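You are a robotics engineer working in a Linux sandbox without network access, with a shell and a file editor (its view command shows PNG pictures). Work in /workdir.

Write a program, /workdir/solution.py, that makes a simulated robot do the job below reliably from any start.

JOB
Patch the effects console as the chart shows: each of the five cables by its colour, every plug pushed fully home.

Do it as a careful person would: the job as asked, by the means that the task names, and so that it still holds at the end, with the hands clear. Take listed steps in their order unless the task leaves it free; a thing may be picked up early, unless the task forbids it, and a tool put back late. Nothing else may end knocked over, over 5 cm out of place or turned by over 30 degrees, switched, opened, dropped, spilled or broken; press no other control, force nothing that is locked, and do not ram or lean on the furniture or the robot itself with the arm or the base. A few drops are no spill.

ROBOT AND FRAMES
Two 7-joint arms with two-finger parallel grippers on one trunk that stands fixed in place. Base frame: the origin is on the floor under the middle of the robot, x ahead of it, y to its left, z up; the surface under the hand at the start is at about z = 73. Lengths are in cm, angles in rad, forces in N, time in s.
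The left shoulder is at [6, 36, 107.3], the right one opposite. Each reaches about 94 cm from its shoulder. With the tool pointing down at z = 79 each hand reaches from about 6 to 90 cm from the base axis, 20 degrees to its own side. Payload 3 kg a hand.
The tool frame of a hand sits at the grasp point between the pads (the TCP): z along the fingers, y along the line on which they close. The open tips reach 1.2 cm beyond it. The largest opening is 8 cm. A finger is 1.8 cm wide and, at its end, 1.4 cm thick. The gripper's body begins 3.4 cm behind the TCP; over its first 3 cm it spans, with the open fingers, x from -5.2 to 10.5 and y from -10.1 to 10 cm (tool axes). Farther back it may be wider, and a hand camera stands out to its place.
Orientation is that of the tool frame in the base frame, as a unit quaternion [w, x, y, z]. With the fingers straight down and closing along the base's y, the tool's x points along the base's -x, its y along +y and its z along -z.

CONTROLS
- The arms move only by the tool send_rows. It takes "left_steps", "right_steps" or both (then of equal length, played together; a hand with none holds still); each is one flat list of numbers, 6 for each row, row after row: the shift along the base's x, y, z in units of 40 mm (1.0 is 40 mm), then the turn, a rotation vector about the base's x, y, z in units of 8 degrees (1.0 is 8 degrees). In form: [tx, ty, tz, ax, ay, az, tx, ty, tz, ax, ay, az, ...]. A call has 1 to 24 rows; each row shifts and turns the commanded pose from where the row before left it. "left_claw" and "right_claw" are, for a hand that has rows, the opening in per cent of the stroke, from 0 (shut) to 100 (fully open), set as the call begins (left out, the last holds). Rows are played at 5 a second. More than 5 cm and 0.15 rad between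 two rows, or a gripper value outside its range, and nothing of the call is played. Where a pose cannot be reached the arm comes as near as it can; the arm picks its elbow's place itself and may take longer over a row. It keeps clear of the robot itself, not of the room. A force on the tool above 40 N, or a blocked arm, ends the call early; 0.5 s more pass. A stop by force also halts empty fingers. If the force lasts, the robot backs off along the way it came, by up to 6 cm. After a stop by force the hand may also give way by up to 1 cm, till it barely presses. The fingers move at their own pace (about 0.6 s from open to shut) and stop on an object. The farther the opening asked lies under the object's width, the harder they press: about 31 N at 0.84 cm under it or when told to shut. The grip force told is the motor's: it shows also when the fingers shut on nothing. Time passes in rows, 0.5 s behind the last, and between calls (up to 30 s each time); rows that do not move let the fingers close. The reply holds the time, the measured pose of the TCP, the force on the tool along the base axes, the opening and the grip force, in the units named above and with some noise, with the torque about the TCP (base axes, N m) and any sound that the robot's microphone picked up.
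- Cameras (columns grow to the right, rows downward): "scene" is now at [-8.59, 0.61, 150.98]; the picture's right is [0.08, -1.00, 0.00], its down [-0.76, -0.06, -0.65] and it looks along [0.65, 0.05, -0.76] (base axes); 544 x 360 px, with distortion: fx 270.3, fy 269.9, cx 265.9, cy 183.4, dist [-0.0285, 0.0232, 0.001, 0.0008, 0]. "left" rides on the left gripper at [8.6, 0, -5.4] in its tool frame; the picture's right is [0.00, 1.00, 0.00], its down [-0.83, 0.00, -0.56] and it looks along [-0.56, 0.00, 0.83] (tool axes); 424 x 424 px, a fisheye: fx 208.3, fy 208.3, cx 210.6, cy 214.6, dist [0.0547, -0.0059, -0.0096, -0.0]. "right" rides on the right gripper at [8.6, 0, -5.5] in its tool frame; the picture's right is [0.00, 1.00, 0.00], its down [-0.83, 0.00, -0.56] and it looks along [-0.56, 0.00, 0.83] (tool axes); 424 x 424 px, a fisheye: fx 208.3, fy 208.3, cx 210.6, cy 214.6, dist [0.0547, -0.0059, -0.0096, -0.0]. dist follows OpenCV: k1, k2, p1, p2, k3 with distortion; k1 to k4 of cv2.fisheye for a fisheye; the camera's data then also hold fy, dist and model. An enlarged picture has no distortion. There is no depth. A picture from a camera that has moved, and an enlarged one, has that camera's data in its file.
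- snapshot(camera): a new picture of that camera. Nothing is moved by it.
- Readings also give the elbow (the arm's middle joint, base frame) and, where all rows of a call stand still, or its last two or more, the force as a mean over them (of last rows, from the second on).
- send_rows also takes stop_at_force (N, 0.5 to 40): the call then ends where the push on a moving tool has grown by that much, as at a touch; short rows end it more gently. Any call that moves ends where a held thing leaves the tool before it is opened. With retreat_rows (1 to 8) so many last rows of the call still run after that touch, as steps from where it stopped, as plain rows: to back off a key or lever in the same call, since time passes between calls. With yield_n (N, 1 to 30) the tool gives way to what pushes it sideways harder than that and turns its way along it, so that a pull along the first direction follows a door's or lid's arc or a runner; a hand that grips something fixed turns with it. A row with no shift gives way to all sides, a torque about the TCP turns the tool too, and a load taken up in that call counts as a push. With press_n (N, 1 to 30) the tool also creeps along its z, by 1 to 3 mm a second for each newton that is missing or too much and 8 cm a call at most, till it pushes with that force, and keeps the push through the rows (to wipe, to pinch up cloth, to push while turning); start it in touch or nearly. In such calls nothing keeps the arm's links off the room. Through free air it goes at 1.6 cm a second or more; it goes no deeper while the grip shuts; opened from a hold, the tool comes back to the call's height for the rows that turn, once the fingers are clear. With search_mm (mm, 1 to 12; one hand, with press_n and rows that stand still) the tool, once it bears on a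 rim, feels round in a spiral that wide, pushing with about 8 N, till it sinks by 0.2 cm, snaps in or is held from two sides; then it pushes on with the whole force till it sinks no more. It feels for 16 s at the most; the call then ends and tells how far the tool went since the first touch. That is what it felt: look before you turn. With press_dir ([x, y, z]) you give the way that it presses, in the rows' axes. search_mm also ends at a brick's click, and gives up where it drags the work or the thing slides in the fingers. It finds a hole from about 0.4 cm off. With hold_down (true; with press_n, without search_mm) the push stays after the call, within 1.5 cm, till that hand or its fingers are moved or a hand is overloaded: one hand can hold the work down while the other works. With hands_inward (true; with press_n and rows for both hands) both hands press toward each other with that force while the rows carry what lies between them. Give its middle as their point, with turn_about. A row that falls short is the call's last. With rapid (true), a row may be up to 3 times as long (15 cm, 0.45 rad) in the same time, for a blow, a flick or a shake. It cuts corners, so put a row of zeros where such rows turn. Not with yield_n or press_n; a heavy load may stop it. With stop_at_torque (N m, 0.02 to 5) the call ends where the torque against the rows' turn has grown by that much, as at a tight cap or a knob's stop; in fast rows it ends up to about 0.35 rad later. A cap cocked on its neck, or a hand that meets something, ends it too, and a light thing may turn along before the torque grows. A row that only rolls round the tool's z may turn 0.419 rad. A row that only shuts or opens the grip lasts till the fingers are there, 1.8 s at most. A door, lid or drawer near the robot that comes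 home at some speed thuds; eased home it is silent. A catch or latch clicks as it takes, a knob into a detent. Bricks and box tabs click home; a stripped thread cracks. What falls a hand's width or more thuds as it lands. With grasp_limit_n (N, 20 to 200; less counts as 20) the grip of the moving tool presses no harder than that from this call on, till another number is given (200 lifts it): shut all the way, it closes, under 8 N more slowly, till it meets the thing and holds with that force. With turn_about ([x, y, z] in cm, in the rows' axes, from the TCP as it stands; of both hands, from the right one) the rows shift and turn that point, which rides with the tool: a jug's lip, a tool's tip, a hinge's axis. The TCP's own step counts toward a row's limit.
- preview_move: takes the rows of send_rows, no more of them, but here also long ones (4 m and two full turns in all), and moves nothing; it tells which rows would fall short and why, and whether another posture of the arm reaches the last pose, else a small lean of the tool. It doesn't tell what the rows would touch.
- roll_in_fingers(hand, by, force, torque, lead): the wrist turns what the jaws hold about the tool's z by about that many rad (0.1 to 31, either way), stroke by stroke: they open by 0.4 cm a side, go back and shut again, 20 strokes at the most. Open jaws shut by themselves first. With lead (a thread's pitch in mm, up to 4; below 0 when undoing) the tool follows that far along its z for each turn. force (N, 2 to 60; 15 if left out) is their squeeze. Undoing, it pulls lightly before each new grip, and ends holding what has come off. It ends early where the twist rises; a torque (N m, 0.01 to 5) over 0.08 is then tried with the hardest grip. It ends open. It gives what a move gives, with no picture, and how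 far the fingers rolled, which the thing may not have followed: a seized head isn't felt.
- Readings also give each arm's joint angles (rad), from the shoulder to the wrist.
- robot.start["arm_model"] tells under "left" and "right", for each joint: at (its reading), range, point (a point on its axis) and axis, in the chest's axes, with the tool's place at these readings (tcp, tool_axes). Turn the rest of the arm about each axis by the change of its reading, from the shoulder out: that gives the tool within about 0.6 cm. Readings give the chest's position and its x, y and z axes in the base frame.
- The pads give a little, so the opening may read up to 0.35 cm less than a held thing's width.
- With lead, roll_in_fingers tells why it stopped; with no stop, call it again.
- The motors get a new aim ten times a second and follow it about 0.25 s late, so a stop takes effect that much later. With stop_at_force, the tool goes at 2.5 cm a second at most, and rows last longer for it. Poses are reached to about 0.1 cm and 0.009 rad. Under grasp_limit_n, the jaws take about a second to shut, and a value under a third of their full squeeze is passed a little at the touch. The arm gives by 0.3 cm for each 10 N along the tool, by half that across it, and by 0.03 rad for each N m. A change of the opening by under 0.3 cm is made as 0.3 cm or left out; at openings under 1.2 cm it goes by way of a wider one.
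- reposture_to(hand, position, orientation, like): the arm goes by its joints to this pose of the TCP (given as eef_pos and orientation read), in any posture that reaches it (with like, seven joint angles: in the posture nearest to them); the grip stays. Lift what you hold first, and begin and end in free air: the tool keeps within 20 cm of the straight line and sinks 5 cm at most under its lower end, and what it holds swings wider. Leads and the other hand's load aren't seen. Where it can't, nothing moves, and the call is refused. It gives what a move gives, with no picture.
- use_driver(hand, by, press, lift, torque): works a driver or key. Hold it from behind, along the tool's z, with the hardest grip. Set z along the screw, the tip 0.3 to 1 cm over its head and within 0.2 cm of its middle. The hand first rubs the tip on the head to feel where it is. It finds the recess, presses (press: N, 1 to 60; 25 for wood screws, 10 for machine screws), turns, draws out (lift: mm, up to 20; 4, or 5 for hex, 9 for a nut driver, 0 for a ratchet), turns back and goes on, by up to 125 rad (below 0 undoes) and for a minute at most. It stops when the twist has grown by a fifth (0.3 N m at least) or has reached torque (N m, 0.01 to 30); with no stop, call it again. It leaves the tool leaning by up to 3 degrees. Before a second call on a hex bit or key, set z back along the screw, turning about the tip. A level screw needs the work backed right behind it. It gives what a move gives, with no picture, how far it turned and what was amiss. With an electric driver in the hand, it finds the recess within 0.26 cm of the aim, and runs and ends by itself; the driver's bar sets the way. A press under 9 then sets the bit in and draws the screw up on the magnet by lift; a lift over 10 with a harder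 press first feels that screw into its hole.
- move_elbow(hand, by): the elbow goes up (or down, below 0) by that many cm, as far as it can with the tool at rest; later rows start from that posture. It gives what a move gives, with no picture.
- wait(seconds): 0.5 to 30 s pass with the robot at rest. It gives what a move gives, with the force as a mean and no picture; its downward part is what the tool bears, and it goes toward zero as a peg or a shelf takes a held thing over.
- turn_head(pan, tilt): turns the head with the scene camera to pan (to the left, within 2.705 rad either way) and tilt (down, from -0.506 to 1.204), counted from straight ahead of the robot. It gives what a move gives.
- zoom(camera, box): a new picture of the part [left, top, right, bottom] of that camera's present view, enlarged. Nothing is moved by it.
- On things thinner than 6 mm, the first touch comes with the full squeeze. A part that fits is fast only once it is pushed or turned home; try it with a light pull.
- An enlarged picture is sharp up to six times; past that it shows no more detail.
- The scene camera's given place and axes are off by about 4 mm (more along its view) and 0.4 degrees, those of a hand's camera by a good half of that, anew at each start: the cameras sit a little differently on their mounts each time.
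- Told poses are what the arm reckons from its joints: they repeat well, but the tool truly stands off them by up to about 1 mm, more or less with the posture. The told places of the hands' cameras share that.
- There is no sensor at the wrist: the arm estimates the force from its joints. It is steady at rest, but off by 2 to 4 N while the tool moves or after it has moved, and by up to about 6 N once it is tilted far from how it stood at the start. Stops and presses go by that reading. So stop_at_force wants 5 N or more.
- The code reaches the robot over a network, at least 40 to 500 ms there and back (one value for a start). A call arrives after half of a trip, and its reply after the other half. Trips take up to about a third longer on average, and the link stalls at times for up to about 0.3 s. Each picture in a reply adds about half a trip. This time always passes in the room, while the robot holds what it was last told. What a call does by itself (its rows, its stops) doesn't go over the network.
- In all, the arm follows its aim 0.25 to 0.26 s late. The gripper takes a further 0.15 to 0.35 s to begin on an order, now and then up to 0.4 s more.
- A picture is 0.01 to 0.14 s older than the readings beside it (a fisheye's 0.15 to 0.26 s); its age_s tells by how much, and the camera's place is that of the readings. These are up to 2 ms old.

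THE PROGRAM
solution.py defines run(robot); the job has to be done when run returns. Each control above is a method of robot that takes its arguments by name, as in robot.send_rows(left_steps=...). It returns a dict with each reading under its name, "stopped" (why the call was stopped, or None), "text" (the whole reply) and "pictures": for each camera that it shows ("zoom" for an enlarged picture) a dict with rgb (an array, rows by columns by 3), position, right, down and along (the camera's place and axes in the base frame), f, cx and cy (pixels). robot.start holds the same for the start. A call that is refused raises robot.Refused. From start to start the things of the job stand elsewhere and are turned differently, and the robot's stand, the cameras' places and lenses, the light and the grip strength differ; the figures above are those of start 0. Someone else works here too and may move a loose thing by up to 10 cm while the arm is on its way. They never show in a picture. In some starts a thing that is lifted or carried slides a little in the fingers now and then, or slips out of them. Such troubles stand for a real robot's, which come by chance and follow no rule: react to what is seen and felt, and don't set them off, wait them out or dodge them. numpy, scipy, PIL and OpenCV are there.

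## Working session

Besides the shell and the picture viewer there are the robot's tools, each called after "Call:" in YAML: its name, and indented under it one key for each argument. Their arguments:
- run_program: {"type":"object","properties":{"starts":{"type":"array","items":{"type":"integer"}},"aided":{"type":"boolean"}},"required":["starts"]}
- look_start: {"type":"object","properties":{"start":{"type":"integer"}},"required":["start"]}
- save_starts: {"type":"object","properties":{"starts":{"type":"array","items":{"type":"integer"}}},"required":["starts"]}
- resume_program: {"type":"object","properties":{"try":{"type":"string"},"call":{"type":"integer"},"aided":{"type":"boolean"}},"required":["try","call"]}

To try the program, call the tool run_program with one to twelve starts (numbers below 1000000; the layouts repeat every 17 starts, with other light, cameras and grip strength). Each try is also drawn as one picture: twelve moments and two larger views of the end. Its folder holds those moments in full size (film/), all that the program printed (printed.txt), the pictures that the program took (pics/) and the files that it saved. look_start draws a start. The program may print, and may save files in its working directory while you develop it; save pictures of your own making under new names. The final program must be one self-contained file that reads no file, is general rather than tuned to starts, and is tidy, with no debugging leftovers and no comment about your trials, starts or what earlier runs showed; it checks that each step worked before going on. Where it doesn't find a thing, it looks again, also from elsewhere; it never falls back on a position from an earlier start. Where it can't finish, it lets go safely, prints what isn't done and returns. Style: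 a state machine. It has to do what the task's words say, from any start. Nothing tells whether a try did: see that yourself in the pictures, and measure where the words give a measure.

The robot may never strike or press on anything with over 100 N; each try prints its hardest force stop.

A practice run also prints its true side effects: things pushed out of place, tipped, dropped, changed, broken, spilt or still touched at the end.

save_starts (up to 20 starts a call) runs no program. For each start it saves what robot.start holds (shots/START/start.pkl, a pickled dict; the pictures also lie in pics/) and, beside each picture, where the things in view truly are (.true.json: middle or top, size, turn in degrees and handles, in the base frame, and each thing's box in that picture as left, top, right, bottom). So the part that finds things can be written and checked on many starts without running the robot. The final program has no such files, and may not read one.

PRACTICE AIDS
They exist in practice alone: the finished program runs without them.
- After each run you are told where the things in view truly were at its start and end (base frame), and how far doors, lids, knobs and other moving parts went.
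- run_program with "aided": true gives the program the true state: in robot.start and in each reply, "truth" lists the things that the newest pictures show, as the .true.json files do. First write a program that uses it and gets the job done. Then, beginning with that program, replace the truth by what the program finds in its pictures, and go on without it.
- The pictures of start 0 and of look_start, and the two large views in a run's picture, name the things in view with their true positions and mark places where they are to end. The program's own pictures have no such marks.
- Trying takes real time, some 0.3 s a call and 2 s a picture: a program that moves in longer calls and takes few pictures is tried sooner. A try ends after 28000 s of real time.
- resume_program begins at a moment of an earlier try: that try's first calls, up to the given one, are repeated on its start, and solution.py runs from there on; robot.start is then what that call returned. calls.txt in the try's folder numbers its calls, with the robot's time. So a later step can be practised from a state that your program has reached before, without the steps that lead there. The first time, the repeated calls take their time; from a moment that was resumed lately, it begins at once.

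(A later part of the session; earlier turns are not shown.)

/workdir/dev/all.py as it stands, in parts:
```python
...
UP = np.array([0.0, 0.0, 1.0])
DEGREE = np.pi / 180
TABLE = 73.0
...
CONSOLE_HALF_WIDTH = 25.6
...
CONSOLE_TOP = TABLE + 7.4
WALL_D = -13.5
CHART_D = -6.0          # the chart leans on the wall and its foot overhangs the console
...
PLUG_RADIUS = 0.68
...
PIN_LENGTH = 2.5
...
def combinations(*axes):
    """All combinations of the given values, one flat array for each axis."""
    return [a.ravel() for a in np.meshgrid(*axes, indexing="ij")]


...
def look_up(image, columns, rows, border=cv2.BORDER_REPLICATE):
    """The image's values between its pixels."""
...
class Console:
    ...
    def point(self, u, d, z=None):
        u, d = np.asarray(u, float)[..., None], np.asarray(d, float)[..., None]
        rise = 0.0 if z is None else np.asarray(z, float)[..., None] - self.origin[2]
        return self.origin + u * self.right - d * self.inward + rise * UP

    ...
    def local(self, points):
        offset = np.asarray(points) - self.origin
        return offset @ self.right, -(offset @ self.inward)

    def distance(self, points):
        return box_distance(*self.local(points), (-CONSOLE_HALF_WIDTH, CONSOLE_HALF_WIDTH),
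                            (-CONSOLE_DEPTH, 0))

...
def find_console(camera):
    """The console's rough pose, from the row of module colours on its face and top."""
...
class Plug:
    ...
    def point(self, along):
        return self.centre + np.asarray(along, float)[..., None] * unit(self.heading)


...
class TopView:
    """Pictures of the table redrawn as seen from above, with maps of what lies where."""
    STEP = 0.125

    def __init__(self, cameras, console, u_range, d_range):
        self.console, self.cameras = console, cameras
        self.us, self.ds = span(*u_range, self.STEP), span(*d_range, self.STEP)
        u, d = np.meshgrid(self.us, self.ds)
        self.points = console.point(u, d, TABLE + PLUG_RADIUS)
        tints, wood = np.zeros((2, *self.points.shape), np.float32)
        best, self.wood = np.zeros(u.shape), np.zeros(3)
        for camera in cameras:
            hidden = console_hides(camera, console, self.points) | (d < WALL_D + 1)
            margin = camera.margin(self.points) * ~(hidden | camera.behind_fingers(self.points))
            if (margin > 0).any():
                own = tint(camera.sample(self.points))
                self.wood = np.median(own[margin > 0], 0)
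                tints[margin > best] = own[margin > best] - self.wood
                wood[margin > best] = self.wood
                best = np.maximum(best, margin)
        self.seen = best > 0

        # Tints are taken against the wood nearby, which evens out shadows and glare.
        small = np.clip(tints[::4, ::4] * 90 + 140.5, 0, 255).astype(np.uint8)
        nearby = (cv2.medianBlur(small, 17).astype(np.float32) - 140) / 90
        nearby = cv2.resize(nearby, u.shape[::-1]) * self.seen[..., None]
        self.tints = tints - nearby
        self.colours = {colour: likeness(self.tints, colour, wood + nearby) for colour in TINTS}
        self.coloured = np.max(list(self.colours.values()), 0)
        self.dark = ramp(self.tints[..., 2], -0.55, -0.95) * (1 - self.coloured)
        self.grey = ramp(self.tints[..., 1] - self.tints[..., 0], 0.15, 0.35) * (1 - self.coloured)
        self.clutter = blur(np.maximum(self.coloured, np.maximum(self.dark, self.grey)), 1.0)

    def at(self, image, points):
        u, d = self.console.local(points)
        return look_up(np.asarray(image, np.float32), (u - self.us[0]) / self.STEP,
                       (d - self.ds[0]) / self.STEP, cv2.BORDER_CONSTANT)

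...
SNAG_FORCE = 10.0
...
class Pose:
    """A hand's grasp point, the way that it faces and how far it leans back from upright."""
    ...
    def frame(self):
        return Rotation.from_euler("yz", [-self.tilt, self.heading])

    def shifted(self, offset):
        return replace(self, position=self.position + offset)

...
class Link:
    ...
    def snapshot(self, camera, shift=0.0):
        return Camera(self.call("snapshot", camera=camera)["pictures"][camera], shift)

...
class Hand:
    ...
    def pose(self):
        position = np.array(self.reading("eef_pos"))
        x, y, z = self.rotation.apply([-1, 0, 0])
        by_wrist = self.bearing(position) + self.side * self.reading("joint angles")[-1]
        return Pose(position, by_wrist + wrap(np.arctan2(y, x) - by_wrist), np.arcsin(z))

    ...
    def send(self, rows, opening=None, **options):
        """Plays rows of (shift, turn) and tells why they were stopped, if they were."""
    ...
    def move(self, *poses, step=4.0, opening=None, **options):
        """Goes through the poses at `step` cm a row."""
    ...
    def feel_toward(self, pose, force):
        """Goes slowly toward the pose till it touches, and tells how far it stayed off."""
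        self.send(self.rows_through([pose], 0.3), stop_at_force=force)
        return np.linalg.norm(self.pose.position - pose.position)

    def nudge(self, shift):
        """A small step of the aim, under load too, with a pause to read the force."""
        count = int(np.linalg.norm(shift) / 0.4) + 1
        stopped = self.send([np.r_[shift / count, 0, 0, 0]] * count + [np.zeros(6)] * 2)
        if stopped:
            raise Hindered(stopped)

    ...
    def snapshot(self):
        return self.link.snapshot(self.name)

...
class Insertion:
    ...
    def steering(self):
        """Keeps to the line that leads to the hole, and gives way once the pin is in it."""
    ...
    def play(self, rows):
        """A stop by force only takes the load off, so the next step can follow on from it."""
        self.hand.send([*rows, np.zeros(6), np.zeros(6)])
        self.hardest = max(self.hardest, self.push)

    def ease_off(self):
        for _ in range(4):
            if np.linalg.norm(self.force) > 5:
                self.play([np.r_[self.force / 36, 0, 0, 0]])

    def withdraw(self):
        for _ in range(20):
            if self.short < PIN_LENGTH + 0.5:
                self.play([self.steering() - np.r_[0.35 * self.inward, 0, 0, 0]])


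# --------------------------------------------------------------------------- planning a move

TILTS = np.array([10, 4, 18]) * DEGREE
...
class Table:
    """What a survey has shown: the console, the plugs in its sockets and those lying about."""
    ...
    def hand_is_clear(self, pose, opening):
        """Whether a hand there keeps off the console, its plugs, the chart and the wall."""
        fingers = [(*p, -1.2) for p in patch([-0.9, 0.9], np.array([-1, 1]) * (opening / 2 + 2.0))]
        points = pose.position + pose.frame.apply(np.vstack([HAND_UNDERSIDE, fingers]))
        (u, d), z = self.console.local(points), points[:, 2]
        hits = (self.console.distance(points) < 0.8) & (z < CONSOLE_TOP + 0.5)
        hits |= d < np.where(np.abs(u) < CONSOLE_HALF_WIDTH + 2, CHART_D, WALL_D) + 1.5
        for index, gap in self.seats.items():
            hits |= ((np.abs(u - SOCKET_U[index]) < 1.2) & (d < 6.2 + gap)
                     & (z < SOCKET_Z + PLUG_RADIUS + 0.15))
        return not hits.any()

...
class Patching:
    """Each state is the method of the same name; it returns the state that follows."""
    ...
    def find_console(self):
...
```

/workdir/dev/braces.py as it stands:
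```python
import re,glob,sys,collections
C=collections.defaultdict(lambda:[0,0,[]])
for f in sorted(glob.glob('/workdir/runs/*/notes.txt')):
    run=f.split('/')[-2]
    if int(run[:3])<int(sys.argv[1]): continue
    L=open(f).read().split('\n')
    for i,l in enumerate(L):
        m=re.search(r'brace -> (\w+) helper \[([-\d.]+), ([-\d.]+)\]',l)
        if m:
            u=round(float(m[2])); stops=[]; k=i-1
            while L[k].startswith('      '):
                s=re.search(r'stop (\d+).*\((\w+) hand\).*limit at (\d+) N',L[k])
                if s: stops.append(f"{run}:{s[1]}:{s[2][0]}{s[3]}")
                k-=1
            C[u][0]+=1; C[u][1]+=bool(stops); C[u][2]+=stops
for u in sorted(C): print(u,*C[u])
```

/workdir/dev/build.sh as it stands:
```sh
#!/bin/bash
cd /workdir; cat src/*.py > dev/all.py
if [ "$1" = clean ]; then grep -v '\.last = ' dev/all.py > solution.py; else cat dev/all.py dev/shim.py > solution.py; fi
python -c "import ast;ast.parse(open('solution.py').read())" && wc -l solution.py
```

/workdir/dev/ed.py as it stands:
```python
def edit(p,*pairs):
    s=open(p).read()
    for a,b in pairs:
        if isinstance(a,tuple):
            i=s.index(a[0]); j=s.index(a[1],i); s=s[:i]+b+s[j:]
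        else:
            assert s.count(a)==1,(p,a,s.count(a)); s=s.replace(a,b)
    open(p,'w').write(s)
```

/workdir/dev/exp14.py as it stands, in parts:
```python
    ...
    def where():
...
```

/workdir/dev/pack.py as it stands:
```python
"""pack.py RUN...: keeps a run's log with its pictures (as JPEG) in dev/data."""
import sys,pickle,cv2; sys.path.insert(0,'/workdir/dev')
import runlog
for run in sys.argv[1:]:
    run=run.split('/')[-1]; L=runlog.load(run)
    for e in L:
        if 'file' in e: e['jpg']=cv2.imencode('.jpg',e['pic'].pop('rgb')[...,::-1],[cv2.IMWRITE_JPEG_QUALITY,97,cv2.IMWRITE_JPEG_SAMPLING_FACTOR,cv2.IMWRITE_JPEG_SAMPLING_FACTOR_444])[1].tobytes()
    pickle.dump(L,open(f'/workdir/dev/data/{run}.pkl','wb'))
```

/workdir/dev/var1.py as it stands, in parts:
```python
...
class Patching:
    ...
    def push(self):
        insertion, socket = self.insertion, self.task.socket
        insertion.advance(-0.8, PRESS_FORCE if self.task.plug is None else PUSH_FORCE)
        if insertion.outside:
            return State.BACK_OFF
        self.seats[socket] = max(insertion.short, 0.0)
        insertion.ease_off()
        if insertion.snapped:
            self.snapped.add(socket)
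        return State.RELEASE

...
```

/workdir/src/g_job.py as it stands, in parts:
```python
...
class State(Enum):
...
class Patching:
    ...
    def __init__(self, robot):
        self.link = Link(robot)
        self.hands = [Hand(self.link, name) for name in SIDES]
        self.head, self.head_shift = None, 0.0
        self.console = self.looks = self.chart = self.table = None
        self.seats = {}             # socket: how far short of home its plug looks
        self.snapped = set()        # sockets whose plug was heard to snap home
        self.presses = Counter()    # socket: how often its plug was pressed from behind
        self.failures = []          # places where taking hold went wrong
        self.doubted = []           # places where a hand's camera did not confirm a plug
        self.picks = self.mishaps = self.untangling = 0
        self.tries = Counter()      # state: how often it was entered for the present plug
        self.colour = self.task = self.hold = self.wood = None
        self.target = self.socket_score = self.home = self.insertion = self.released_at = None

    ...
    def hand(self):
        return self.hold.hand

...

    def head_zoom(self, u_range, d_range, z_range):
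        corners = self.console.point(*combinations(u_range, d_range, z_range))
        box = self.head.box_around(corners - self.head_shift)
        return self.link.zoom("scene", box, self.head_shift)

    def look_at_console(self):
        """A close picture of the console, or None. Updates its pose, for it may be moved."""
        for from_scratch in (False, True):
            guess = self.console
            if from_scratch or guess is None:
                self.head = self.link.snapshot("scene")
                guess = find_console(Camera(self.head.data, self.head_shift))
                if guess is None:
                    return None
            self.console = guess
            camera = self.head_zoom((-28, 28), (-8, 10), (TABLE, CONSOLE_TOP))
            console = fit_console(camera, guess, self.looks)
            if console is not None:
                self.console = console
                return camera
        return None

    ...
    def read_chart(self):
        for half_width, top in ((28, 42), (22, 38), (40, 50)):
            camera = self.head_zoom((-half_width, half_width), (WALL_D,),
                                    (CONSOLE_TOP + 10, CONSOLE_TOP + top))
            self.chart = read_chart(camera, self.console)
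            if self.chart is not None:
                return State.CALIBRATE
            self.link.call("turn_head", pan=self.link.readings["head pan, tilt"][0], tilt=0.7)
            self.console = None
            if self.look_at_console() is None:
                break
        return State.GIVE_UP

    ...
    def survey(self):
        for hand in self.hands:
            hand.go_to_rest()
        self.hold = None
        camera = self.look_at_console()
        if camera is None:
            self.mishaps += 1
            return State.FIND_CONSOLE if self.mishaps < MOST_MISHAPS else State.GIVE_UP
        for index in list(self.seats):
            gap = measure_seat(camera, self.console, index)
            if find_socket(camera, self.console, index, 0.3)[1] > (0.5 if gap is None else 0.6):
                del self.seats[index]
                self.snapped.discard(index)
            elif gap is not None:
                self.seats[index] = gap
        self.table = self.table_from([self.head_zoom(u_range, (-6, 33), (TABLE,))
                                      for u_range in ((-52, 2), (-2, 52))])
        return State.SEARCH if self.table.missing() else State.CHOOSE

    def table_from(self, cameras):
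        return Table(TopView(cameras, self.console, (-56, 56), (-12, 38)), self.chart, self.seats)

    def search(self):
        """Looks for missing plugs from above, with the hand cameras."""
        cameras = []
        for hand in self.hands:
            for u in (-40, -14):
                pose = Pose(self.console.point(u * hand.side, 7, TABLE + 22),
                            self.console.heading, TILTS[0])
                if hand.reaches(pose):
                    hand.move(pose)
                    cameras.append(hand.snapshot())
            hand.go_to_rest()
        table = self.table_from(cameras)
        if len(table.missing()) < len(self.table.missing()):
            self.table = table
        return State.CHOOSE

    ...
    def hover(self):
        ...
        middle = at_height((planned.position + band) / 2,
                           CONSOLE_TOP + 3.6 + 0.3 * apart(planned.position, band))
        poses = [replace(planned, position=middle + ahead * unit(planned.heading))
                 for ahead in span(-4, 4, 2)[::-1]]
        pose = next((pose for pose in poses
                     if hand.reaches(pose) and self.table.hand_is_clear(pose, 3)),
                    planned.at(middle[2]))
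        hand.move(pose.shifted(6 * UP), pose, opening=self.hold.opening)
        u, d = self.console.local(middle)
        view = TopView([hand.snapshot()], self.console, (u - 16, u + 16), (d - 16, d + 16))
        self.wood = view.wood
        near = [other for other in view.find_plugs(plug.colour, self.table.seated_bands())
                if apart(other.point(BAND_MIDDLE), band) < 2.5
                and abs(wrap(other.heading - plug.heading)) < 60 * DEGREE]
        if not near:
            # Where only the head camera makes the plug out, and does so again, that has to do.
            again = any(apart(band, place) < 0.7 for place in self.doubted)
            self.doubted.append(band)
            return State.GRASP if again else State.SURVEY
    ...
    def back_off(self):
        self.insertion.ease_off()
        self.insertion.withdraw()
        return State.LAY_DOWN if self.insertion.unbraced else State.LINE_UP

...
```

```bash
cd /workdir; mkdir -p dev/old/v6; cp src/* dev/old/v6/; cd dev; python - <<'E'
from ed import edit
edit('../src/c_table.py',
('''    """Pictures of the table redrawn as seen from above, with maps of what lies where."""
    STEP = 0.125

    def __init__(self, cameras, console, u_range, d_range):
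        self.console, self.cameras = console, cameras
''','''    """Pictures of the table redrawn as seen from above, with maps of what lies where.

    The maps are laid out in `room`, the console's first pose, for the wall keeps to that.
    """
    STEP = 0.125

    def __init__(self, cameras, console, room, u_range, d_range):
        self.console, self.room, self.cameras = console, room, cameras
'''),
('self.points = console.point(u, d, TABLE + PLUG_RADIUS)','self.points = room.point(u, d, TABLE + PLUG_RADIUS)'),
('''        u, d = self.console.local(points)
        return look_up(''','''        u, d = self.room.local(points)
        return look_up('''))
edit('../src/f_plan.py',
('''        (u, d), z = self.console.local(points), points[:, 2]
        hits = (self.console.distance(points) < 0.8) & (z < CONSOLE_TOP + 0.5)
        hits |= d < np.where(np.abs(u) < CONSOLE_HALF_WIDTH + 2, CHART_D, WALL_D) + 1.5
''','''        u, d = self.view.room.local(points)
        hits = d < np.where(np.abs(u) < CONSOLE_HALF_WIDTH + 2, CHART_D, WALL_D) + 1.5
        (u, d), z = self.console.local(points), points[:, 2]
        hits |= (self.console.distance(points) < 0.8) & (z < CONSOLE_TOP + 0.5)
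'''))
edit('../src/e_arm.py',
('''    def withdraw(self):
        for _ in range(20):
            if self.short < PIN_LENGTH + 0.5:
                self.play([self.steering() - np.r_[0.35 * self.inward, 0, 0, 0]])
''','''    def withdraw(self):
        """Draws the plug out and tells if it came. A hard pull would drag the console along."""
        for _ in range(20):
            if self.short < PIN_LENGTH + 0.5 and -self.push < SNAG_FORCE:
                self.play([self.steering() - np.r_[0.3 * self.inward, 0, 0, 0]])
        self.ease_off()
        return self.short > PIN_LENGTH
'''))
edit('../src/g_job.py',
('self.console = self.looks = self.chart = self.table = None','self.console = self.room = self.looks = self.chart = self.table = None'),
('''    def head_zoom(self, u_range, d_range, z_range):
        corners = self.console.point(*combinations(u_range, d_range, z_range))
''','''    def head_zoom(self, frame, u_range, d_range, z_range):
        corners = frame.point(*combinations(u_range, d_range, z_range))
'''),
('self.head_zoom((-28, 28), (-8, 10), (TABLE, CONSOLE_TOP))','self.head_zoom(guess, (-28, 28), (-8, 10), (TABLE, CONSOLE_TOP))'),
('''            camera = self.head_zoom((-half_width, half_width), (WALL_D,),
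                                    (CONSOLE_TOP + 10, CONSOLE_TOP + top))
            self.chart = read_chart(camera, self.console)
            if self.chart is not None:
''','''            camera = self.head_zoom(self.console, (-half_width, half_width), (WALL_D,),
                                    (CONSOLE_TOP + 10, CONSOLE_TOP + top))
            self.chart, self.room = read_chart(camera, self.console), self.console
            if self.chart is not None:
'''),
('self.head_zoom(u_range, (-6, 33), (TABLE,))','self.head_zoom(self.room, u_range, (-6, 33), (TABLE,))'),
('''        return Table(TopView(cameras, self.console, (-56, 56), (-12, 38)), self.chart, self.seats)
''','''        view = TopView(cameras, self.console, self.room, (-56, 56), (-12, 38))
        return Table(view, self.chart, self.seats)
'''),
('''                pose = Pose(self.console.point(u * hand.side, 7, TABLE + 22),
                            self.console.heading, TILTS[0])
''','''                pose = Pose(self.room.point(u * hand.side, 7, TABLE + 22),
                            self.room.heading, TILTS[0])
'''),
('''        u, d = self.console.local(middle)
        view = TopView([hand.snapshot()], self.console, (u - 16, u + 16), (d - 16, d + 16))
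''','''        u, d = self.room.local(middle)
        view = TopView([hand.snapshot()], self.console, self.room,
                       (u - 16, u + 16), (d - 16, d + 16))
'''),
('''        self.insertion.ease_off()
        self.insertion.withdraw()
        return''','''        """Takes the plug out for another try. One that sticks is left in, to be pressed home."""
        self.insertion.ease_off()
        if not self.insertion.withdraw():
            self.seats[self.task.socket] = max(self.insertion.short, 0.0)
            return State.RELEASE
        self.seats.pop(self.task.socket, None)
        return'''))
E
cd ..; bash dev/build.sh; grep -n "TopView(" dev/*.py | grep -v all.py | cut -c1-150; cat runs/045_start107/calls.txt | sed -n '250,258p' | cut -c1-200
```

```text
1894 solution.py
dev/sol_009.py:1151:        self.table = Table(TopView(cameras, self.console, (-56, 56), (-12, 34)), self.chart, self.seats)
dev/sol_009.py:1164:        table = Table(TopView(cameras, self.console, (-56, 56), (-12, 34)), self.chart, self.seats)
dev/sol_009.py:1212:        view = TopView([hand.snapshot()], self.console, (u - 16, u + 16), (d - 16, d + 16))
dev/t27.py:7:    t0=time.time(); v=TopView(cams,con,(-56,56),(-12,38)); t=Table(v,e['chart'],e['seats']); t1=time.time()
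dev/t28.py:8:    t=Table(TopView(cams,con,(-56,56),(-12,38)),e['chart'],e['seats'])
dev/t28.py:13:            v=TopView([cam],con,(u-16,u+16),(d-16,d+16)); out=[]
dev/t30.py:13:        t=Table(TopView(cams,con,(-56,56),(-12,38)),e['chart'],e['seats'])
dev/t8.py:24:        t=time.time(); v=TopView([Camera(L[k]['pic']),Camera(L[k+1]['pic'])],con,(-54,54),(-10,36)); t1=time.time()
dev/t9.py:12:        v=TopView([Camera(e['pic'])],con,(u-12,u+12),(d-12,d+12))
dev/var1.py:1399:        return Table(TopView(cameras, self.console, (-56, 56), (-12, 38)), self.chart, self.seats)
dev/var1.py:1476:        view = TopView([hand.snapshot()], self.console, (u - 16, u + 16), (d - 16, d + 16))
250 465.3 s send_rows
251 467.4 s send_rows
252 468.7 s send_rows
253 470.8 s send_rows
254 471.8 s send_rows
255 473.1 s send_rows
256 474.4 s send_rows
257 475.6 s send_rows
258 476.9 s send_rows
```

```bash
cd /workdir/dev; python - <<'E'
from ed import edit
edit('../src/g_job.py',
('''        self.insertion.ease_off()
        if not self.insertion.withdraw():
            self.seats[self.task.socket] = max(self.insertion.short, 0.0)
            return State.RELEASE
        self.seats.pop(self.task.socket, None)
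        return State.LAY_DOWN if self.insertion.unbraced else State.LINE_UP
''','''        insertion, socket = self.insertion, self.task.socket
        insertion.ease_off()
        if not insertion.withdraw() or self.hand.width < 1.0:
            self.seats[socket] = max(insertion.short, 0.0)
            return State.RELEASE
        self.seats.pop(socket, None)
        return State.LAY_DOWN if insertion.unbraced else State.LINE_UP
'''))
E
cd ..; bash dev/build.sh
```

```text
1895 solution.py
```

Call:
run_program:
  starts: [107,64,124,132,141,149,158,166]
  aided: true

```text
start 107: the program ran to its end; ended at 1235 s after 641 calls; force stops 0; side effects: none; picture: runs/046_start107/film.png
truly, at the start (base frame, cm): red patch cable middle [56.2, 21.1, 73.3]; red patch plug middle [68.9, 20.1, 73.7], turned -108.0 degrees; red patch plug middle [67.1, 14.4, 73.7], turned -108.0 degrees; white patch cable middle [67.9, 38.5, 73.3]; white patch plug middle [80.6, 39.3, 73.7], turned -100.0 degrees; white patch plug middle [79.5, 33.4, 73.7], turned -100.0 degrees; green patch cable middle [55.8, -12.6, 73.3]; green patch plug middle [66.7, -6.0, 73.7], turned -73.0 degrees; green patch plug middle [68.5, -11.8, 73.7], turned -73.0 degrees; purple patch cable middle [54.7, 5.5, 73.3]; purple patch plug middle [67.0, 8.9, 73.7], turned -88.0 degrees; purple patch plug middle [67.1, 2.9, 73.7], turned -88.0 degrees; orange patch cable middle [63.3, -25.8, 73.3]; orange patch plug middle [76.0, -24.6, 73.7], turned -99.0 degrees; orange patch plug middle [75.1, -30.6, 73.7], turned -99.0 degrees; effects console middle [80.8, 4.1, 76.7], turned -92.0 degrees
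truly, at the end (base frame, cm): red patch cable middle [62.9, 20.9, 75.5]; red patch plug middle [75.3, 26.3, 77.0], turned -92.0 degrees; red patch plug middle [74.8, 14.4, 77.0], turned -93.0 degrees; white patch cable middle [62.7, 16.9, 75.7]; white patch plug middle [75.1, 22.3, 77.0], turned -92.0 degrees; white patch plug middle [74.6, 10.4, 77.0], turned -93.0 degrees; green patch cable middle [62.0, 1.0, 75.6]; green patch plug middle [74.3, 6.4, 77.0], turned -92.0 degrees; green patch plug middle [74.0, -5.6, 77.0], turned -93.0 degrees; purple patch cable middle [61.9, -3.1, 75.3]; purple patch plug middle [74.2, 2.4, 77.0], turned -92.0 degrees; purple patch plug middle [73.7, -9.6, 77.0], turned -93.0 degrees; orange patch cable middle [61.7, -7.1, 75.7]; orange patch plug middle [74.1, -1.6, 77.0], turned -92.0 degrees; orange patch plug middle [73.6, -13.6, 77.0], turned -93.0 degrees
All five cables are patched.
picks 15 mishaps 0 failures 0 snapped 10 t 1234.2

start 64: the program ran to its end; ended at 1258 s after 695 calls; force stops 1, the hardest at 57 N; side effects: none; picture: runs/046_start64/film.png
truly, at the start (base frame, cm): red patch cable middle [50.3, 20.8, 73.6]; red patch plug middle [63.1, 18.9, 73.7], turned -113.0 degrees; red patch plug middle [60.5, 13.4, 73.7], turned -110.0 degrees; white patch cable middle [51.4, 25.4, 73.3]; white patch plug middle [62.5, 31.6, 73.7], turned -75.0 degrees; white patch plug middle [64.1, 25.8, 73.7], turned -75.0 degrees; green patch cable middle [50.4, -15.2, 73.3]; green patch plug middle [60.1, -7.1, 73.7], turned -65.0 degrees; green patch plug middle [62.9, -12.4, 73.7], turned -64.0 degrees; purple patch cable middle [51.2, -3.3, 73.3]; purple patch plug middle [59.4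, 6.4, 73.7], turned -54.0 degrees; purple patch plug middle [63.0, 1.6, 73.7], turned -54.0 degrees; orange patch cable middle [51.8, -18.3, 73.7]; orange patch plug middle [65.6, -18.9, 73.7], turned -104.0 degrees; orange patch plug middle [61.7, -24.8, 73.7], turned -104.0 degrees; effects console middle [76.8, 3.9, 76.7], turned -92.0 degrees
truly, at the end (base frame, cm): red patch cable middle [61.3, 19.7, 75.5]; red patch plug middle [73.2, 26.1, 77.0], turned -88.0 degrees; red patch plug middle [73.7, 14.1, 77.0], turned -88.0 degrees; white patch cable middle [61.4, 15.6, 75.6]; white patch plug middle [73.2, 22.1, 77.0], turned -88.0 degrees; white patch plug middle [73.8, 10.1, 77.0], turned -88.0 degrees; green patch cable middle [62.0, -0.3, 75.5]; green patch plug middle [74.0, 6.1, 77.0], turned -88.0 degrees; green patch plug middle [74.3, -5.9, 77.0], turned -88.0 degrees; purple patch cable middle [62.2, -4.3, 75.3]; purple patch plug middle [74.0, 2.1, 77.0], turned -88.0 degrees; purple patch plug middle [74.6, -9.9, 77.0], turned -88.0 degrees; orange patch cable middle [62.3, -8.3, 75.6]; orange patch plug middle [74.2, -1.9, 77.0], turned -88.0 degrees; orange patch plug middle [74.7, -13.9, 77.0], turned -88.0 degrees
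ENTER: stopped in row 3 (right hand): the force on the tool passed its limit at 57 N (the readings are from after the stop); the commanded pose is now the measured one
All five cables are patched.
picks 17 mishaps 1 failures 1 snapped 10 t 1257.0

start 124: the program ran to its end; ended at 1377 s after 652 calls; force stops 0; side effects: none; picture: runs/046_start124/film.png
truly, at the start (base frame, cm): red patch cable middle [56.2, 21.1, 73.3]; red patch plug middle [68.9, 20.1, 73.7], turned -108.0 degrees; red patch plug middle [67.1, 14.4, 73.7], turned -108.0 degrees; white patch cable middle [67.9, 38.5, 73.3]; white patch plug middle [80.6, 39.3, 73.7], turned -100.0 degrees; white patch plug middle [79.5, 33.4, 73.7], turned -100.0 degrees; green patch cable middle [55.8, -12.6, 73.3]; green patch plug middle [66.7, -6.0, 73.7], turned -73.0 degrees; green patch plug middle [68.5, -11.8, 73.7], turned -73.0 degrees; purple patch cable middle [54.7, 5.5, 73.3]; purple patch plug middle [67.0, 8.9, 73.7], turned -88.0 degrees; purple patch plug middle [67.1, 2.9, 73.7], turned -88.0 degrees; orange patch cable middle [63.3, -25.8, 73.3]; orange patch plug middle [76.0, -24.6, 73.7], turned -99.0 degrees; orange patch plug middle [75.1, -30.6, 73.7], turned -99.0 degrees; effects console middle [80.8, 4.1, 76.7], turned -92.0 degrees
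truly, at the end (base frame, cm): red patch cable middle [62.9, 20.9, 75.5]; red patch plug middle [75.2, 26.3, 77.0], turned -92.0 degrees; red patch plug middle [74.7, 14.4, 77.0], turned -92.0 degrees; white patch cable middle [62.6, 16.9, 75.7]; white patch plug middle [75.0, 22.3, 77.0], turned -92.0 degrees; white patch plug middle [74.5, 10.4, 77.0], turned -92.0 degrees; green patch cable middle [62.0, 1.0, 75.6]; green patch plug middle [74.4, 6.4, 77.0], turned -92.0 degrees; green patch plug middle [73.9, -5.6, 77.0], turned -92.0 degrees; purple patch cable middle [61.9, -3.2, 75.3]; purple patch plug middle [74.1, 2.4, 77.0], turned -92.0 degrees; purple patch plug middle [73.8, -9.6, 77.0], turned -92.0 degrees; orange patch cable middle [61.7, -7.1, 75.6]; orange patch plug middle [74.1, -1.6, 77.0], turned -92.0 degrees; orange patch plug middle [73.5, -13.6, 77.0], turned -93.0 degrees
CARRY: stopped in row 6 (right hand): the held thing left the tool; the commanded pose is now the measured one
All five cables are patched.
picks 16 mishaps 1 failures 1 snapped 10 t 1375.0

start 132: the program ran to its end; ended at 1531 s after 772 calls; force stops 0; side effects: none; picture: runs/046_start132/film.png
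truly, at the start (base frame, cm): red patch cable middle [50.3, 20.8, 73.6]; red patch plug middle [63.1, 18.9, 73.7], turned -113.0 degrees; red patch plug middle [60.5, 13.3, 73.7], turned -110.0 degrees; white patch cable middle [51.4, 25.4, 73.3]; white patch plug middle [62.5, 31.6, 73.7], turned -75.0 degrees; white patch plug middle [64.1, 25.8, 73.7], turned -75.0 degrees; green patch cable middle [50.4, -15.2, 73.3]; green patch plug middle [60.1, -7.2, 73.7], turned -65.0 degrees; green patch plug middle [62.9, -12.4, 73.7], turned -64.0 degrees; purple patch cable middle [51.2, -3.3, 73.3]; purple patch plug middle [59.4, 6.4, 73.7], turned -54.0 degrees; purple patch plug middle [63.0, 1.5, 73.7], turned -54.0 degrees; orange patch cable middle [51.8, -18.2, 73.7]; orange patch plug middle [65.4, -19.1, 73.7], turned -104.0 degrees; orange patch plug middle [61.7, -24.8, 73.7], turned -105.0 degrees; effects console middle [76.8, 3.8, 76.7], turned -93.0 degrees
truly, at the end (base frame, cm): red patch cable middle [59.9, 18.0, 75.4]; red patch plug middle [71.2, 25.3, 77.0], turned -83.0 degrees; red patch plug middle [72.7, 13.4, 77.0], turned -84.0 degrees; white patch cable middle [60.3, 14.0, 75.6]; white patch plug middle [71.7, 21.3, 77.0], turned -83.0 degrees; white patch plug middle [73.1, 9.4, 77.0], turned -84.0 degrees; green patch cable middle [62.2, -1.8, 75.6]; green patch plug middle [73.6, 5.4, 77.0], turned -83.0 degrees; green patch plug middle [74.9, -6.5, 77.0], turned -84.0 degrees; purple patch cable middle [62.7, -5.9, 75.4]; purple patch plug middle [73.9, 1.4, 77.0], turned -83.0 degrees; purple patch plug middle [75.4, -10.5, 77.0], turned -84.0 degrees; orange patch cable middle [63.1, -9.8, 75.7]; orange patch plug middle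 [74.5, -2.5, 77.0], turned -83.0 degrees; orange patch plug middle [75.8, -14.4, 77.0], turned -84.0 degrees
All five cables are patched.
picks 21 mishaps 0 failures 3 snapped 10 t 1529.5

start 141: the program ran to its end; ended at 1107 s after 628 calls; force stops 0; side effects: none; picture: runs/046_start141/film.png
truly, at the start (base frame, cm): red patch cable middle [56.2, 21.1, 73.3]; red patch plug middle [68.9, 20.1, 73.7], turned -108.0 degrees; red patch plug middle [67.1, 14.4, 73.7], turned -108.0 degrees; white patch cable middle [67.9, 38.5, 73.3]; white patch plug middle [80.6, 39.3, 73.7], turned -100.0 degrees; white patch plug middle [79.5, 33.4, 73.7], turned -100.0 degrees; green patch cable middle [55.8, -12.6, 73.3]; green patch plug middle [66.7, -6.0, 73.7], turned -73.0 degrees; green patch plug middle [68.5, -11.8, 73.7], turned -73.0 degrees; purple patch cable middle [54.7, 5.5, 73.3]; purple patch plug middle [67.0, 8.9, 73.7], turned -88.0 degrees; purple patch plug middle [67.1, 2.9, 73.7], turned -88.0 degrees; orange patch cable middle [63.3, -25.8, 73.3]; orange patch plug middle [76.0, -24.6, 73.7], turned -99.0 degrees; orange patch plug middle [75.1, -30.6, 73.7], turned -99.0 degrees; effects console middle [80.8, 4.1, 76.7], turned -92.0 degrees
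truly, at the end (base frame, cm): red patch cable middle [62.9, 20.9, 75.4]; red patch plug middle [75.2, 26.3, 77.0], turned -92.0 degrees; red patch plug middle [74.7, 14.4, 77.0], turned -93.0 degrees; white patch cable middle [62.6, 16.8, 75.6]; white patch plug middle [75.0, 22.3, 77.0], turned -92.0 degrees; white patch plug middle [74.5, 10.4, 77.0], turned -92.0 degrees; green patch cable middle [62.0, 0.9, 75.6]; green patch plug middle [74.3, 6.4, 77.0], turned -92.0 degrees; green patch plug middle [74.0, -5.6, 77.0], turned -93.0 degrees; purple patch cable middle [61.9, -3.2, 75.3]; purple patch plug middle [74.2, 2.4, 77.0], turned -92.0 degrees; purple patch plug middle [73.8, -9.6, 77.0], turned -92.0 degrees; orange patch cable middle [61.7, -7.1, 75.7]; orange patch plug middle [74.1, -1.6, 77.0], turned -92.0 degrees; orange patch plug middle [73.6, -13.6, 77.0], turned -93.0 degrees
All five cables are patched.
picks 14 mishaps 0 failures 0 snapped 10 t 1106.9

start 149: the program ran to its end; ended at 1317 s after 701 calls; force stops 1, the hardest at 89 N; side effects: none; picture: runs/046_start149/film.png
truly, at the start (base frame, cm): red patch cable middle [50.3, 20.8, 73.6]; red patch plug middle [63.1, 18.9, 73.7], turned -113.0 degrees; red patch plug middle [60.5, 13.4, 73.7], turned -110.0 degrees; white patch cable middle [51.4, 25.4, 73.3]; white patch plug middle [62.5, 31.6, 73.7], turned -75.0 degrees; white patch plug middle [64.1, 25.8, 73.7], turned -75.0 degrees; green patch cable middle [50.4, -15.2, 73.3]; green patch plug middle [60.1, -7.1, 73.7], turned -65.0 degrees; green patch plug middle [62.9, -12.4, 73.7], turned -64.0 degrees; purple patch cable middle [51.2, -3.3, 73.3]; purple patch plug middle [59.4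, 6.4, 73.7], turned -54.0 degrees; purple patch plug middle [63.0, 1.6, 73.7], turned -54.0 degrees; orange patch cable middle [51.8, -18.3, 73.7]; orange patch plug middle [65.6, -18.9, 73.7], turned -104.0 degrees; orange patch plug middle [61.7, -24.8, 73.7], turned -104.0 degrees; effects console middle [76.8, 3.9, 76.7], turned -92.0 degrees
truly, at the end (base frame, cm): red patch cable middle [58.9, 20.8, 75.5]; red patch plug middle [70.3, 28.1, 77.0], turned -84.0 degrees; red patch plug middle [71.5, 16.2, 77.0], turned -84.0 degrees; white patch cable middle [59.3, 16.9, 75.7]; white patch plug middle [70.8, 24.1, 77.0], turned -84.0 degrees; white patch plug middle [72.0, 12.2, 77.0], turned -84.0 degrees; green patch cable middle [60.9, 1.1, 75.5]; green patch plug middle [72.4, 8.2, 77.0], turned -84.0 degrees; green patch plug middle [73.6, -3.7, 77.0], turned -84.0 degrees; purple patch cable middle [61.4, -3.0, 75.3]; purple patch plug middle [72.9, 4.2, 77.0], turned -84.0 degrees; purple patch plug middle [74.0, -7.7, 77.0], turned -84.0 degrees; orange patch cable middle [61.7, -6.9, 75.6]; orange patch plug middle [73.3, 0.2, 77.0], turned -84.0 degrees; orange patch plug middle [74.4, -11.7, 77.0], turned -84.0 degrees
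All five cables are patched.
picks 17 mishaps 0 failures 0 snapped 10 t 1315.8

start 158: the program ran to its end; ended at 1322 s after 669 calls; force stops 0; side effects: none; picture: runs/046_start158/film.png
truly, at the start (base frame, cm): red patch cable middle [56.2, 21.1, 73.3]; red patch plug middle [68.9, 20.1, 73.7], turned -108.0 degrees; red patch plug middle [67.1, 14.4, 73.7], turned -108.0 degrees; white patch cable middle [67.9, 38.5, 73.3]; white patch plug middle [80.6, 39.3, 73.7], turned -100.0 degrees; white patch plug middle [79.6, 33.4, 73.7], turned -100.0 degrees; green patch cable middle [55.8, -12.6, 73.3]; green patch plug middle [66.7, -6.1, 73.7], turned -73.0 degrees; green patch plug middle [68.5, -11.8, 73.7], turned -73.0 degrees; purple patch cable middle [54.7, 5.5, 73.3]; purple patch plug middle [67.0, 8.9, 73.7], turned -88.0 degrees; purple patch plug middle [67.1, 2.9, 73.7], turned -88.0 degrees; orange patch cable middle [63.3, -25.8, 73.3]; orange patch plug middle [76.0, -24.7, 73.7], turned -99.0 degrees; orange patch plug middle [75.1, -30.6, 73.7], turned -99.0 degrees; effects console middle [80.8, 4.1, 76.7], turned -92.0 degrees
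truly, at the end (base frame, cm): red patch cable middle [62.9, 20.8, 75.5]; red patch plug middle [75.2, 26.3, 77.0], turned -92.0 degrees; red patch plug middle [74.8, 14.3, 77.0], turned -93.0 degrees; white patch cable middle [62.6, 16.8, 75.7]; white patch plug middle [75.0, 22.3, 77.0], turned -92.0 degrees; white patch plug middle [74.5, 10.3, 77.0], turned -92.0 degrees; green patch cable middle [62.0, 1.0, 75.6]; green patch plug middle [74.5, 6.3, 77.0], turned -92.0 degrees; green patch plug middle [73.8, -5.6, 77.0], turned -93.0 degrees; purple patch cable middle [61.9, -3.3, 75.4]; purple patch plug middle [74.2, 2.3, 77.0], turned -92.0 degrees; purple patch plug middle [73.7, -9.6, 77.0], turned -92.0 degrees; orange patch cable middle [61.7, -7.1, 75.7]; orange patch plug middle [74.0, -1.7, 77.0], turned -92.0 degrees; orange patch plug middle [73.5, -13.6, 77.0], turned -93.0 degrees
All five cables are patched.
picks 16 mishaps 0 failures 1 snapped 10 t 1321.3

start 166: the program ran to its end; ended at 1280 s after 696 calls; force stops 1, the hardest at 59 N; side effects: none; picture: runs/046_start166/film.png
truly, at the start (base frame, cm): red patch cable middle [50.3, 20.8, 73.6]; red patch plug middle [63.1, 18.9, 73.7], turned -113.0 degrees; red patch plug middle [60.5, 13.3, 73.7], turned -110.0 degrees; white patch cable middle [51.4, 25.4, 73.3]; white patch plug middle [62.5, 31.6, 73.7], turned -75.0 degrees; white patch plug middle [64.1, 25.8, 73.7], turned -75.0 degrees; green patch cable middle [50.4, -15.2, 73.3]; green patch plug middle [60.1, -7.2, 73.7], turned -65.0 degrees; green patch plug middle [62.9, -12.4, 73.7], turned -64.0 degrees; purple patch cable middle [51.2, -3.3, 73.3]; purple patch plug middle [59.4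, 6.4, 73.7], turned -54.0 degrees; purple patch plug middle [63.0, 1.5, 73.7], turned -54.0 degrees; orange patch cable middle [51.8, -18.3, 73.7]; orange patch plug middle [65.6, -19.0, 73.7], turned -104.0 degrees; orange patch plug middle [61.7, -24.8, 73.7], turned -104.0 degrees; effects console middle [76.8, 3.8, 76.7], turned -93.0 degrees
truly, at the end (base frame, cm): red patch cable middle [61.7, 20.2, 75.6]; red patch plug middle [73.5, 26.5, 77.0], turned -88.0 degrees; red patch plug middle [74.0, 14.5, 77.0], turned -89.0 degrees; white patch cable middle [61.8, 16.1, 75.7]; white patch plug middle [73.7, 22.5, 77.0], turned -88.0 degrees; white patch plug middle [74.1, 10.5, 77.0], turned -88.0 degrees; green patch cable middle [62.2, 0.1, 75.5]; green patch plug middle [74.1, 6.5, 77.0], turned -88.0 degrees; green patch plug middle [74.6, -5.5, 77.0], turned -88.0 degrees; purple patch cable middle [62.4, -3.9, 75.3]; purple patch plug middle [74.2, 2.5, 77.0], turned -88.0 degrees; purple patch plug middle [74.6, -9.5, 77.0], turned -88.0 degrees; orange patch cable middle [62.5, -7.8, 75.6]; orange patch plug middle [74.4, -1.5, 77.0], turned -88.0 degrees; orange patch plug middle [74.8, -13.5, 77.0], turned -88.0 degrees
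All five cables are patched.
picks 17 mishaps 0 failures 0 snapped 10 t 1279.8
```

```bash
cd /workdir; python dev/pack.py runs/046_* >/dev/null; python dev/braces.py 45; for r in 046_start64 046_start132 046_start149 046_start166; do grep -B1 -A3 -E "passed its limit|back_off" runs/$r/notes.txt | cut -c1-210 | head -8; echo; done
cat > dev/exp16.py <<'E'

def run(robot):
    job=Patching(robot); link=job.link; hand=job.hands[0]
    job.find_console(); con=job.console; tilt=18*DEGREE
    for u in (-8,):
        p=Pose(con.point(u,1.2,78.6),con.heading,tilt)
        hand.move(p.shifted(12*UP-5*con.inward),p.shifted(-1.5*con.inward),opening=0)
        hand.feel_toward(p.shifted(1.5*con.inward),6)
        hand.nudge(-0.5*con.inward); idle=hand.force; out=[]; p0=hand.pose.position
        for k in range(16):
            s=hand.send([np.r_[0.12*con.inward,0,0,0]]+[np.zeros(6)]*5)
            x=(hand.pose.position-p0)@con.inward
            out.append(f"{x:.2f}/{-(hand.force-idle)@con.inward:.0f}")
            if s or x>1.3: break
        hand.nudge(-1.5*con.inward)
        print(u,*out)
E
(cat dev/all.py; cat dev/exp16.py) > solution.py
```

```text
-24 9 0 []
-23 4 0 []
-20 16 0 []
-16 16 0 []
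-12 16 0 []
-8 16 0 []
-4 16 0 []
0 8 0 []
2 8 0 []
4 15 0 []
12 24 1 ['045_start115:302:r58']
16 16 0 []
20 3 0 []
305-306 t577 line_up -> ENTER 
      stop 308 stopped in row 3 (right hand): the force on the tool passed its limit at 57 N (the readings are from after the [-0.1, 0.5, -0.5] [2.0, -0.1, -4.8]
307-308 t581 enter -> EXC 
309-308 t581 recover -> LAY_DOWN 
309-312 t594 lay_down -> RELEASE 


299-305 t602 enter -> PUSH  [-2.64,0.01,0.05|-0,0,-0] [-2.41,-0.01,0.11|0,1,0] [-2.18,-0.01,0.05|1,1,1] [-1.99,0.05,0.00|3,2,-0] [-1.68,0.00,-0.02|1,2,-1]
      stop 315 stopped in row 7 (right hand): the force on the tool passed its limit at 89 N (the readings are from after the [-4.4, 1.3, 2.4] [-0.7, -0.3, 1.0]
306-318 t620 push -> BACK_OFF helper [10.56, -3.2] [-0.2, -0.8, 1.9] [-1.51,0.04,0.01|4,1,1] [-1.40,0.09,0.01|8,-1,1] [-1.27,0.08,-0.01|8,-1,1] [-1.26,0.09,0.00|11,-0,0] [-1.14,0.06,0.00|16,-1,1] [-0.88,0.06,-0
319-321 t624 back_off -> RELEASE  [-0.09,-1.78,-0.47|-8,1,-3] [-0.10,-1.78,-0.47|-16,1,-4] [-0.10,-1.78,-0.47|-4,-0,2]
322-326 t641 release -> SURVEY 
327-333 t646 survey -> CHOOSE con [74.13, 6.09] 6.6 seats 0:0.04 3:0.82 6:-0.05 9:0.04 | o(35,19,-10,0.84) o(42,19,-15,0.82) g(23,17,-9,0.83) g(29,18,-15,0.83) w(-36,9,-1,0.85) w(-29,10,-7,0.85)
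334-333 t646 choose -> GET_BEHIND 

303-304 t585 line_up -> ENTER 
      stop 307 stopped in row 3 (right hand): the force on the tool passed its limit at 59 N (the readings are from after the [0.4, 0.7, -0.1] [-1.1, -1.4, -2.9]
305-308 t592 enter -> BACK_OFF  [-2.71,0.03,-0.02|1,0,0] [-2.54,-0.01,0.06|-0,-0,-0]
309-310 t594 back_off -> LAY_DOWN  [-2.84,-0.00,0.05|-0,-1,-0] [-3.14,0.00,0.10|-1,-1,1]
311-314 t607 lay_down -> RELEASE 
315-317 t618 release -> SURVEY 
318-322 t623 survey -> CHOOSE con [75.88, 4.41] 2.0 seats 0:-0.02 6:0.07 9:0.01 | r(-12,10,-32,0.86) o(34,18,-5,0.81) o(41,18,-12,0.81) g(22,17,-6,0.84) g(28,17,-11,0.84) w(-37,13,2,0.87) w(-30,13,-3,0.89)
```

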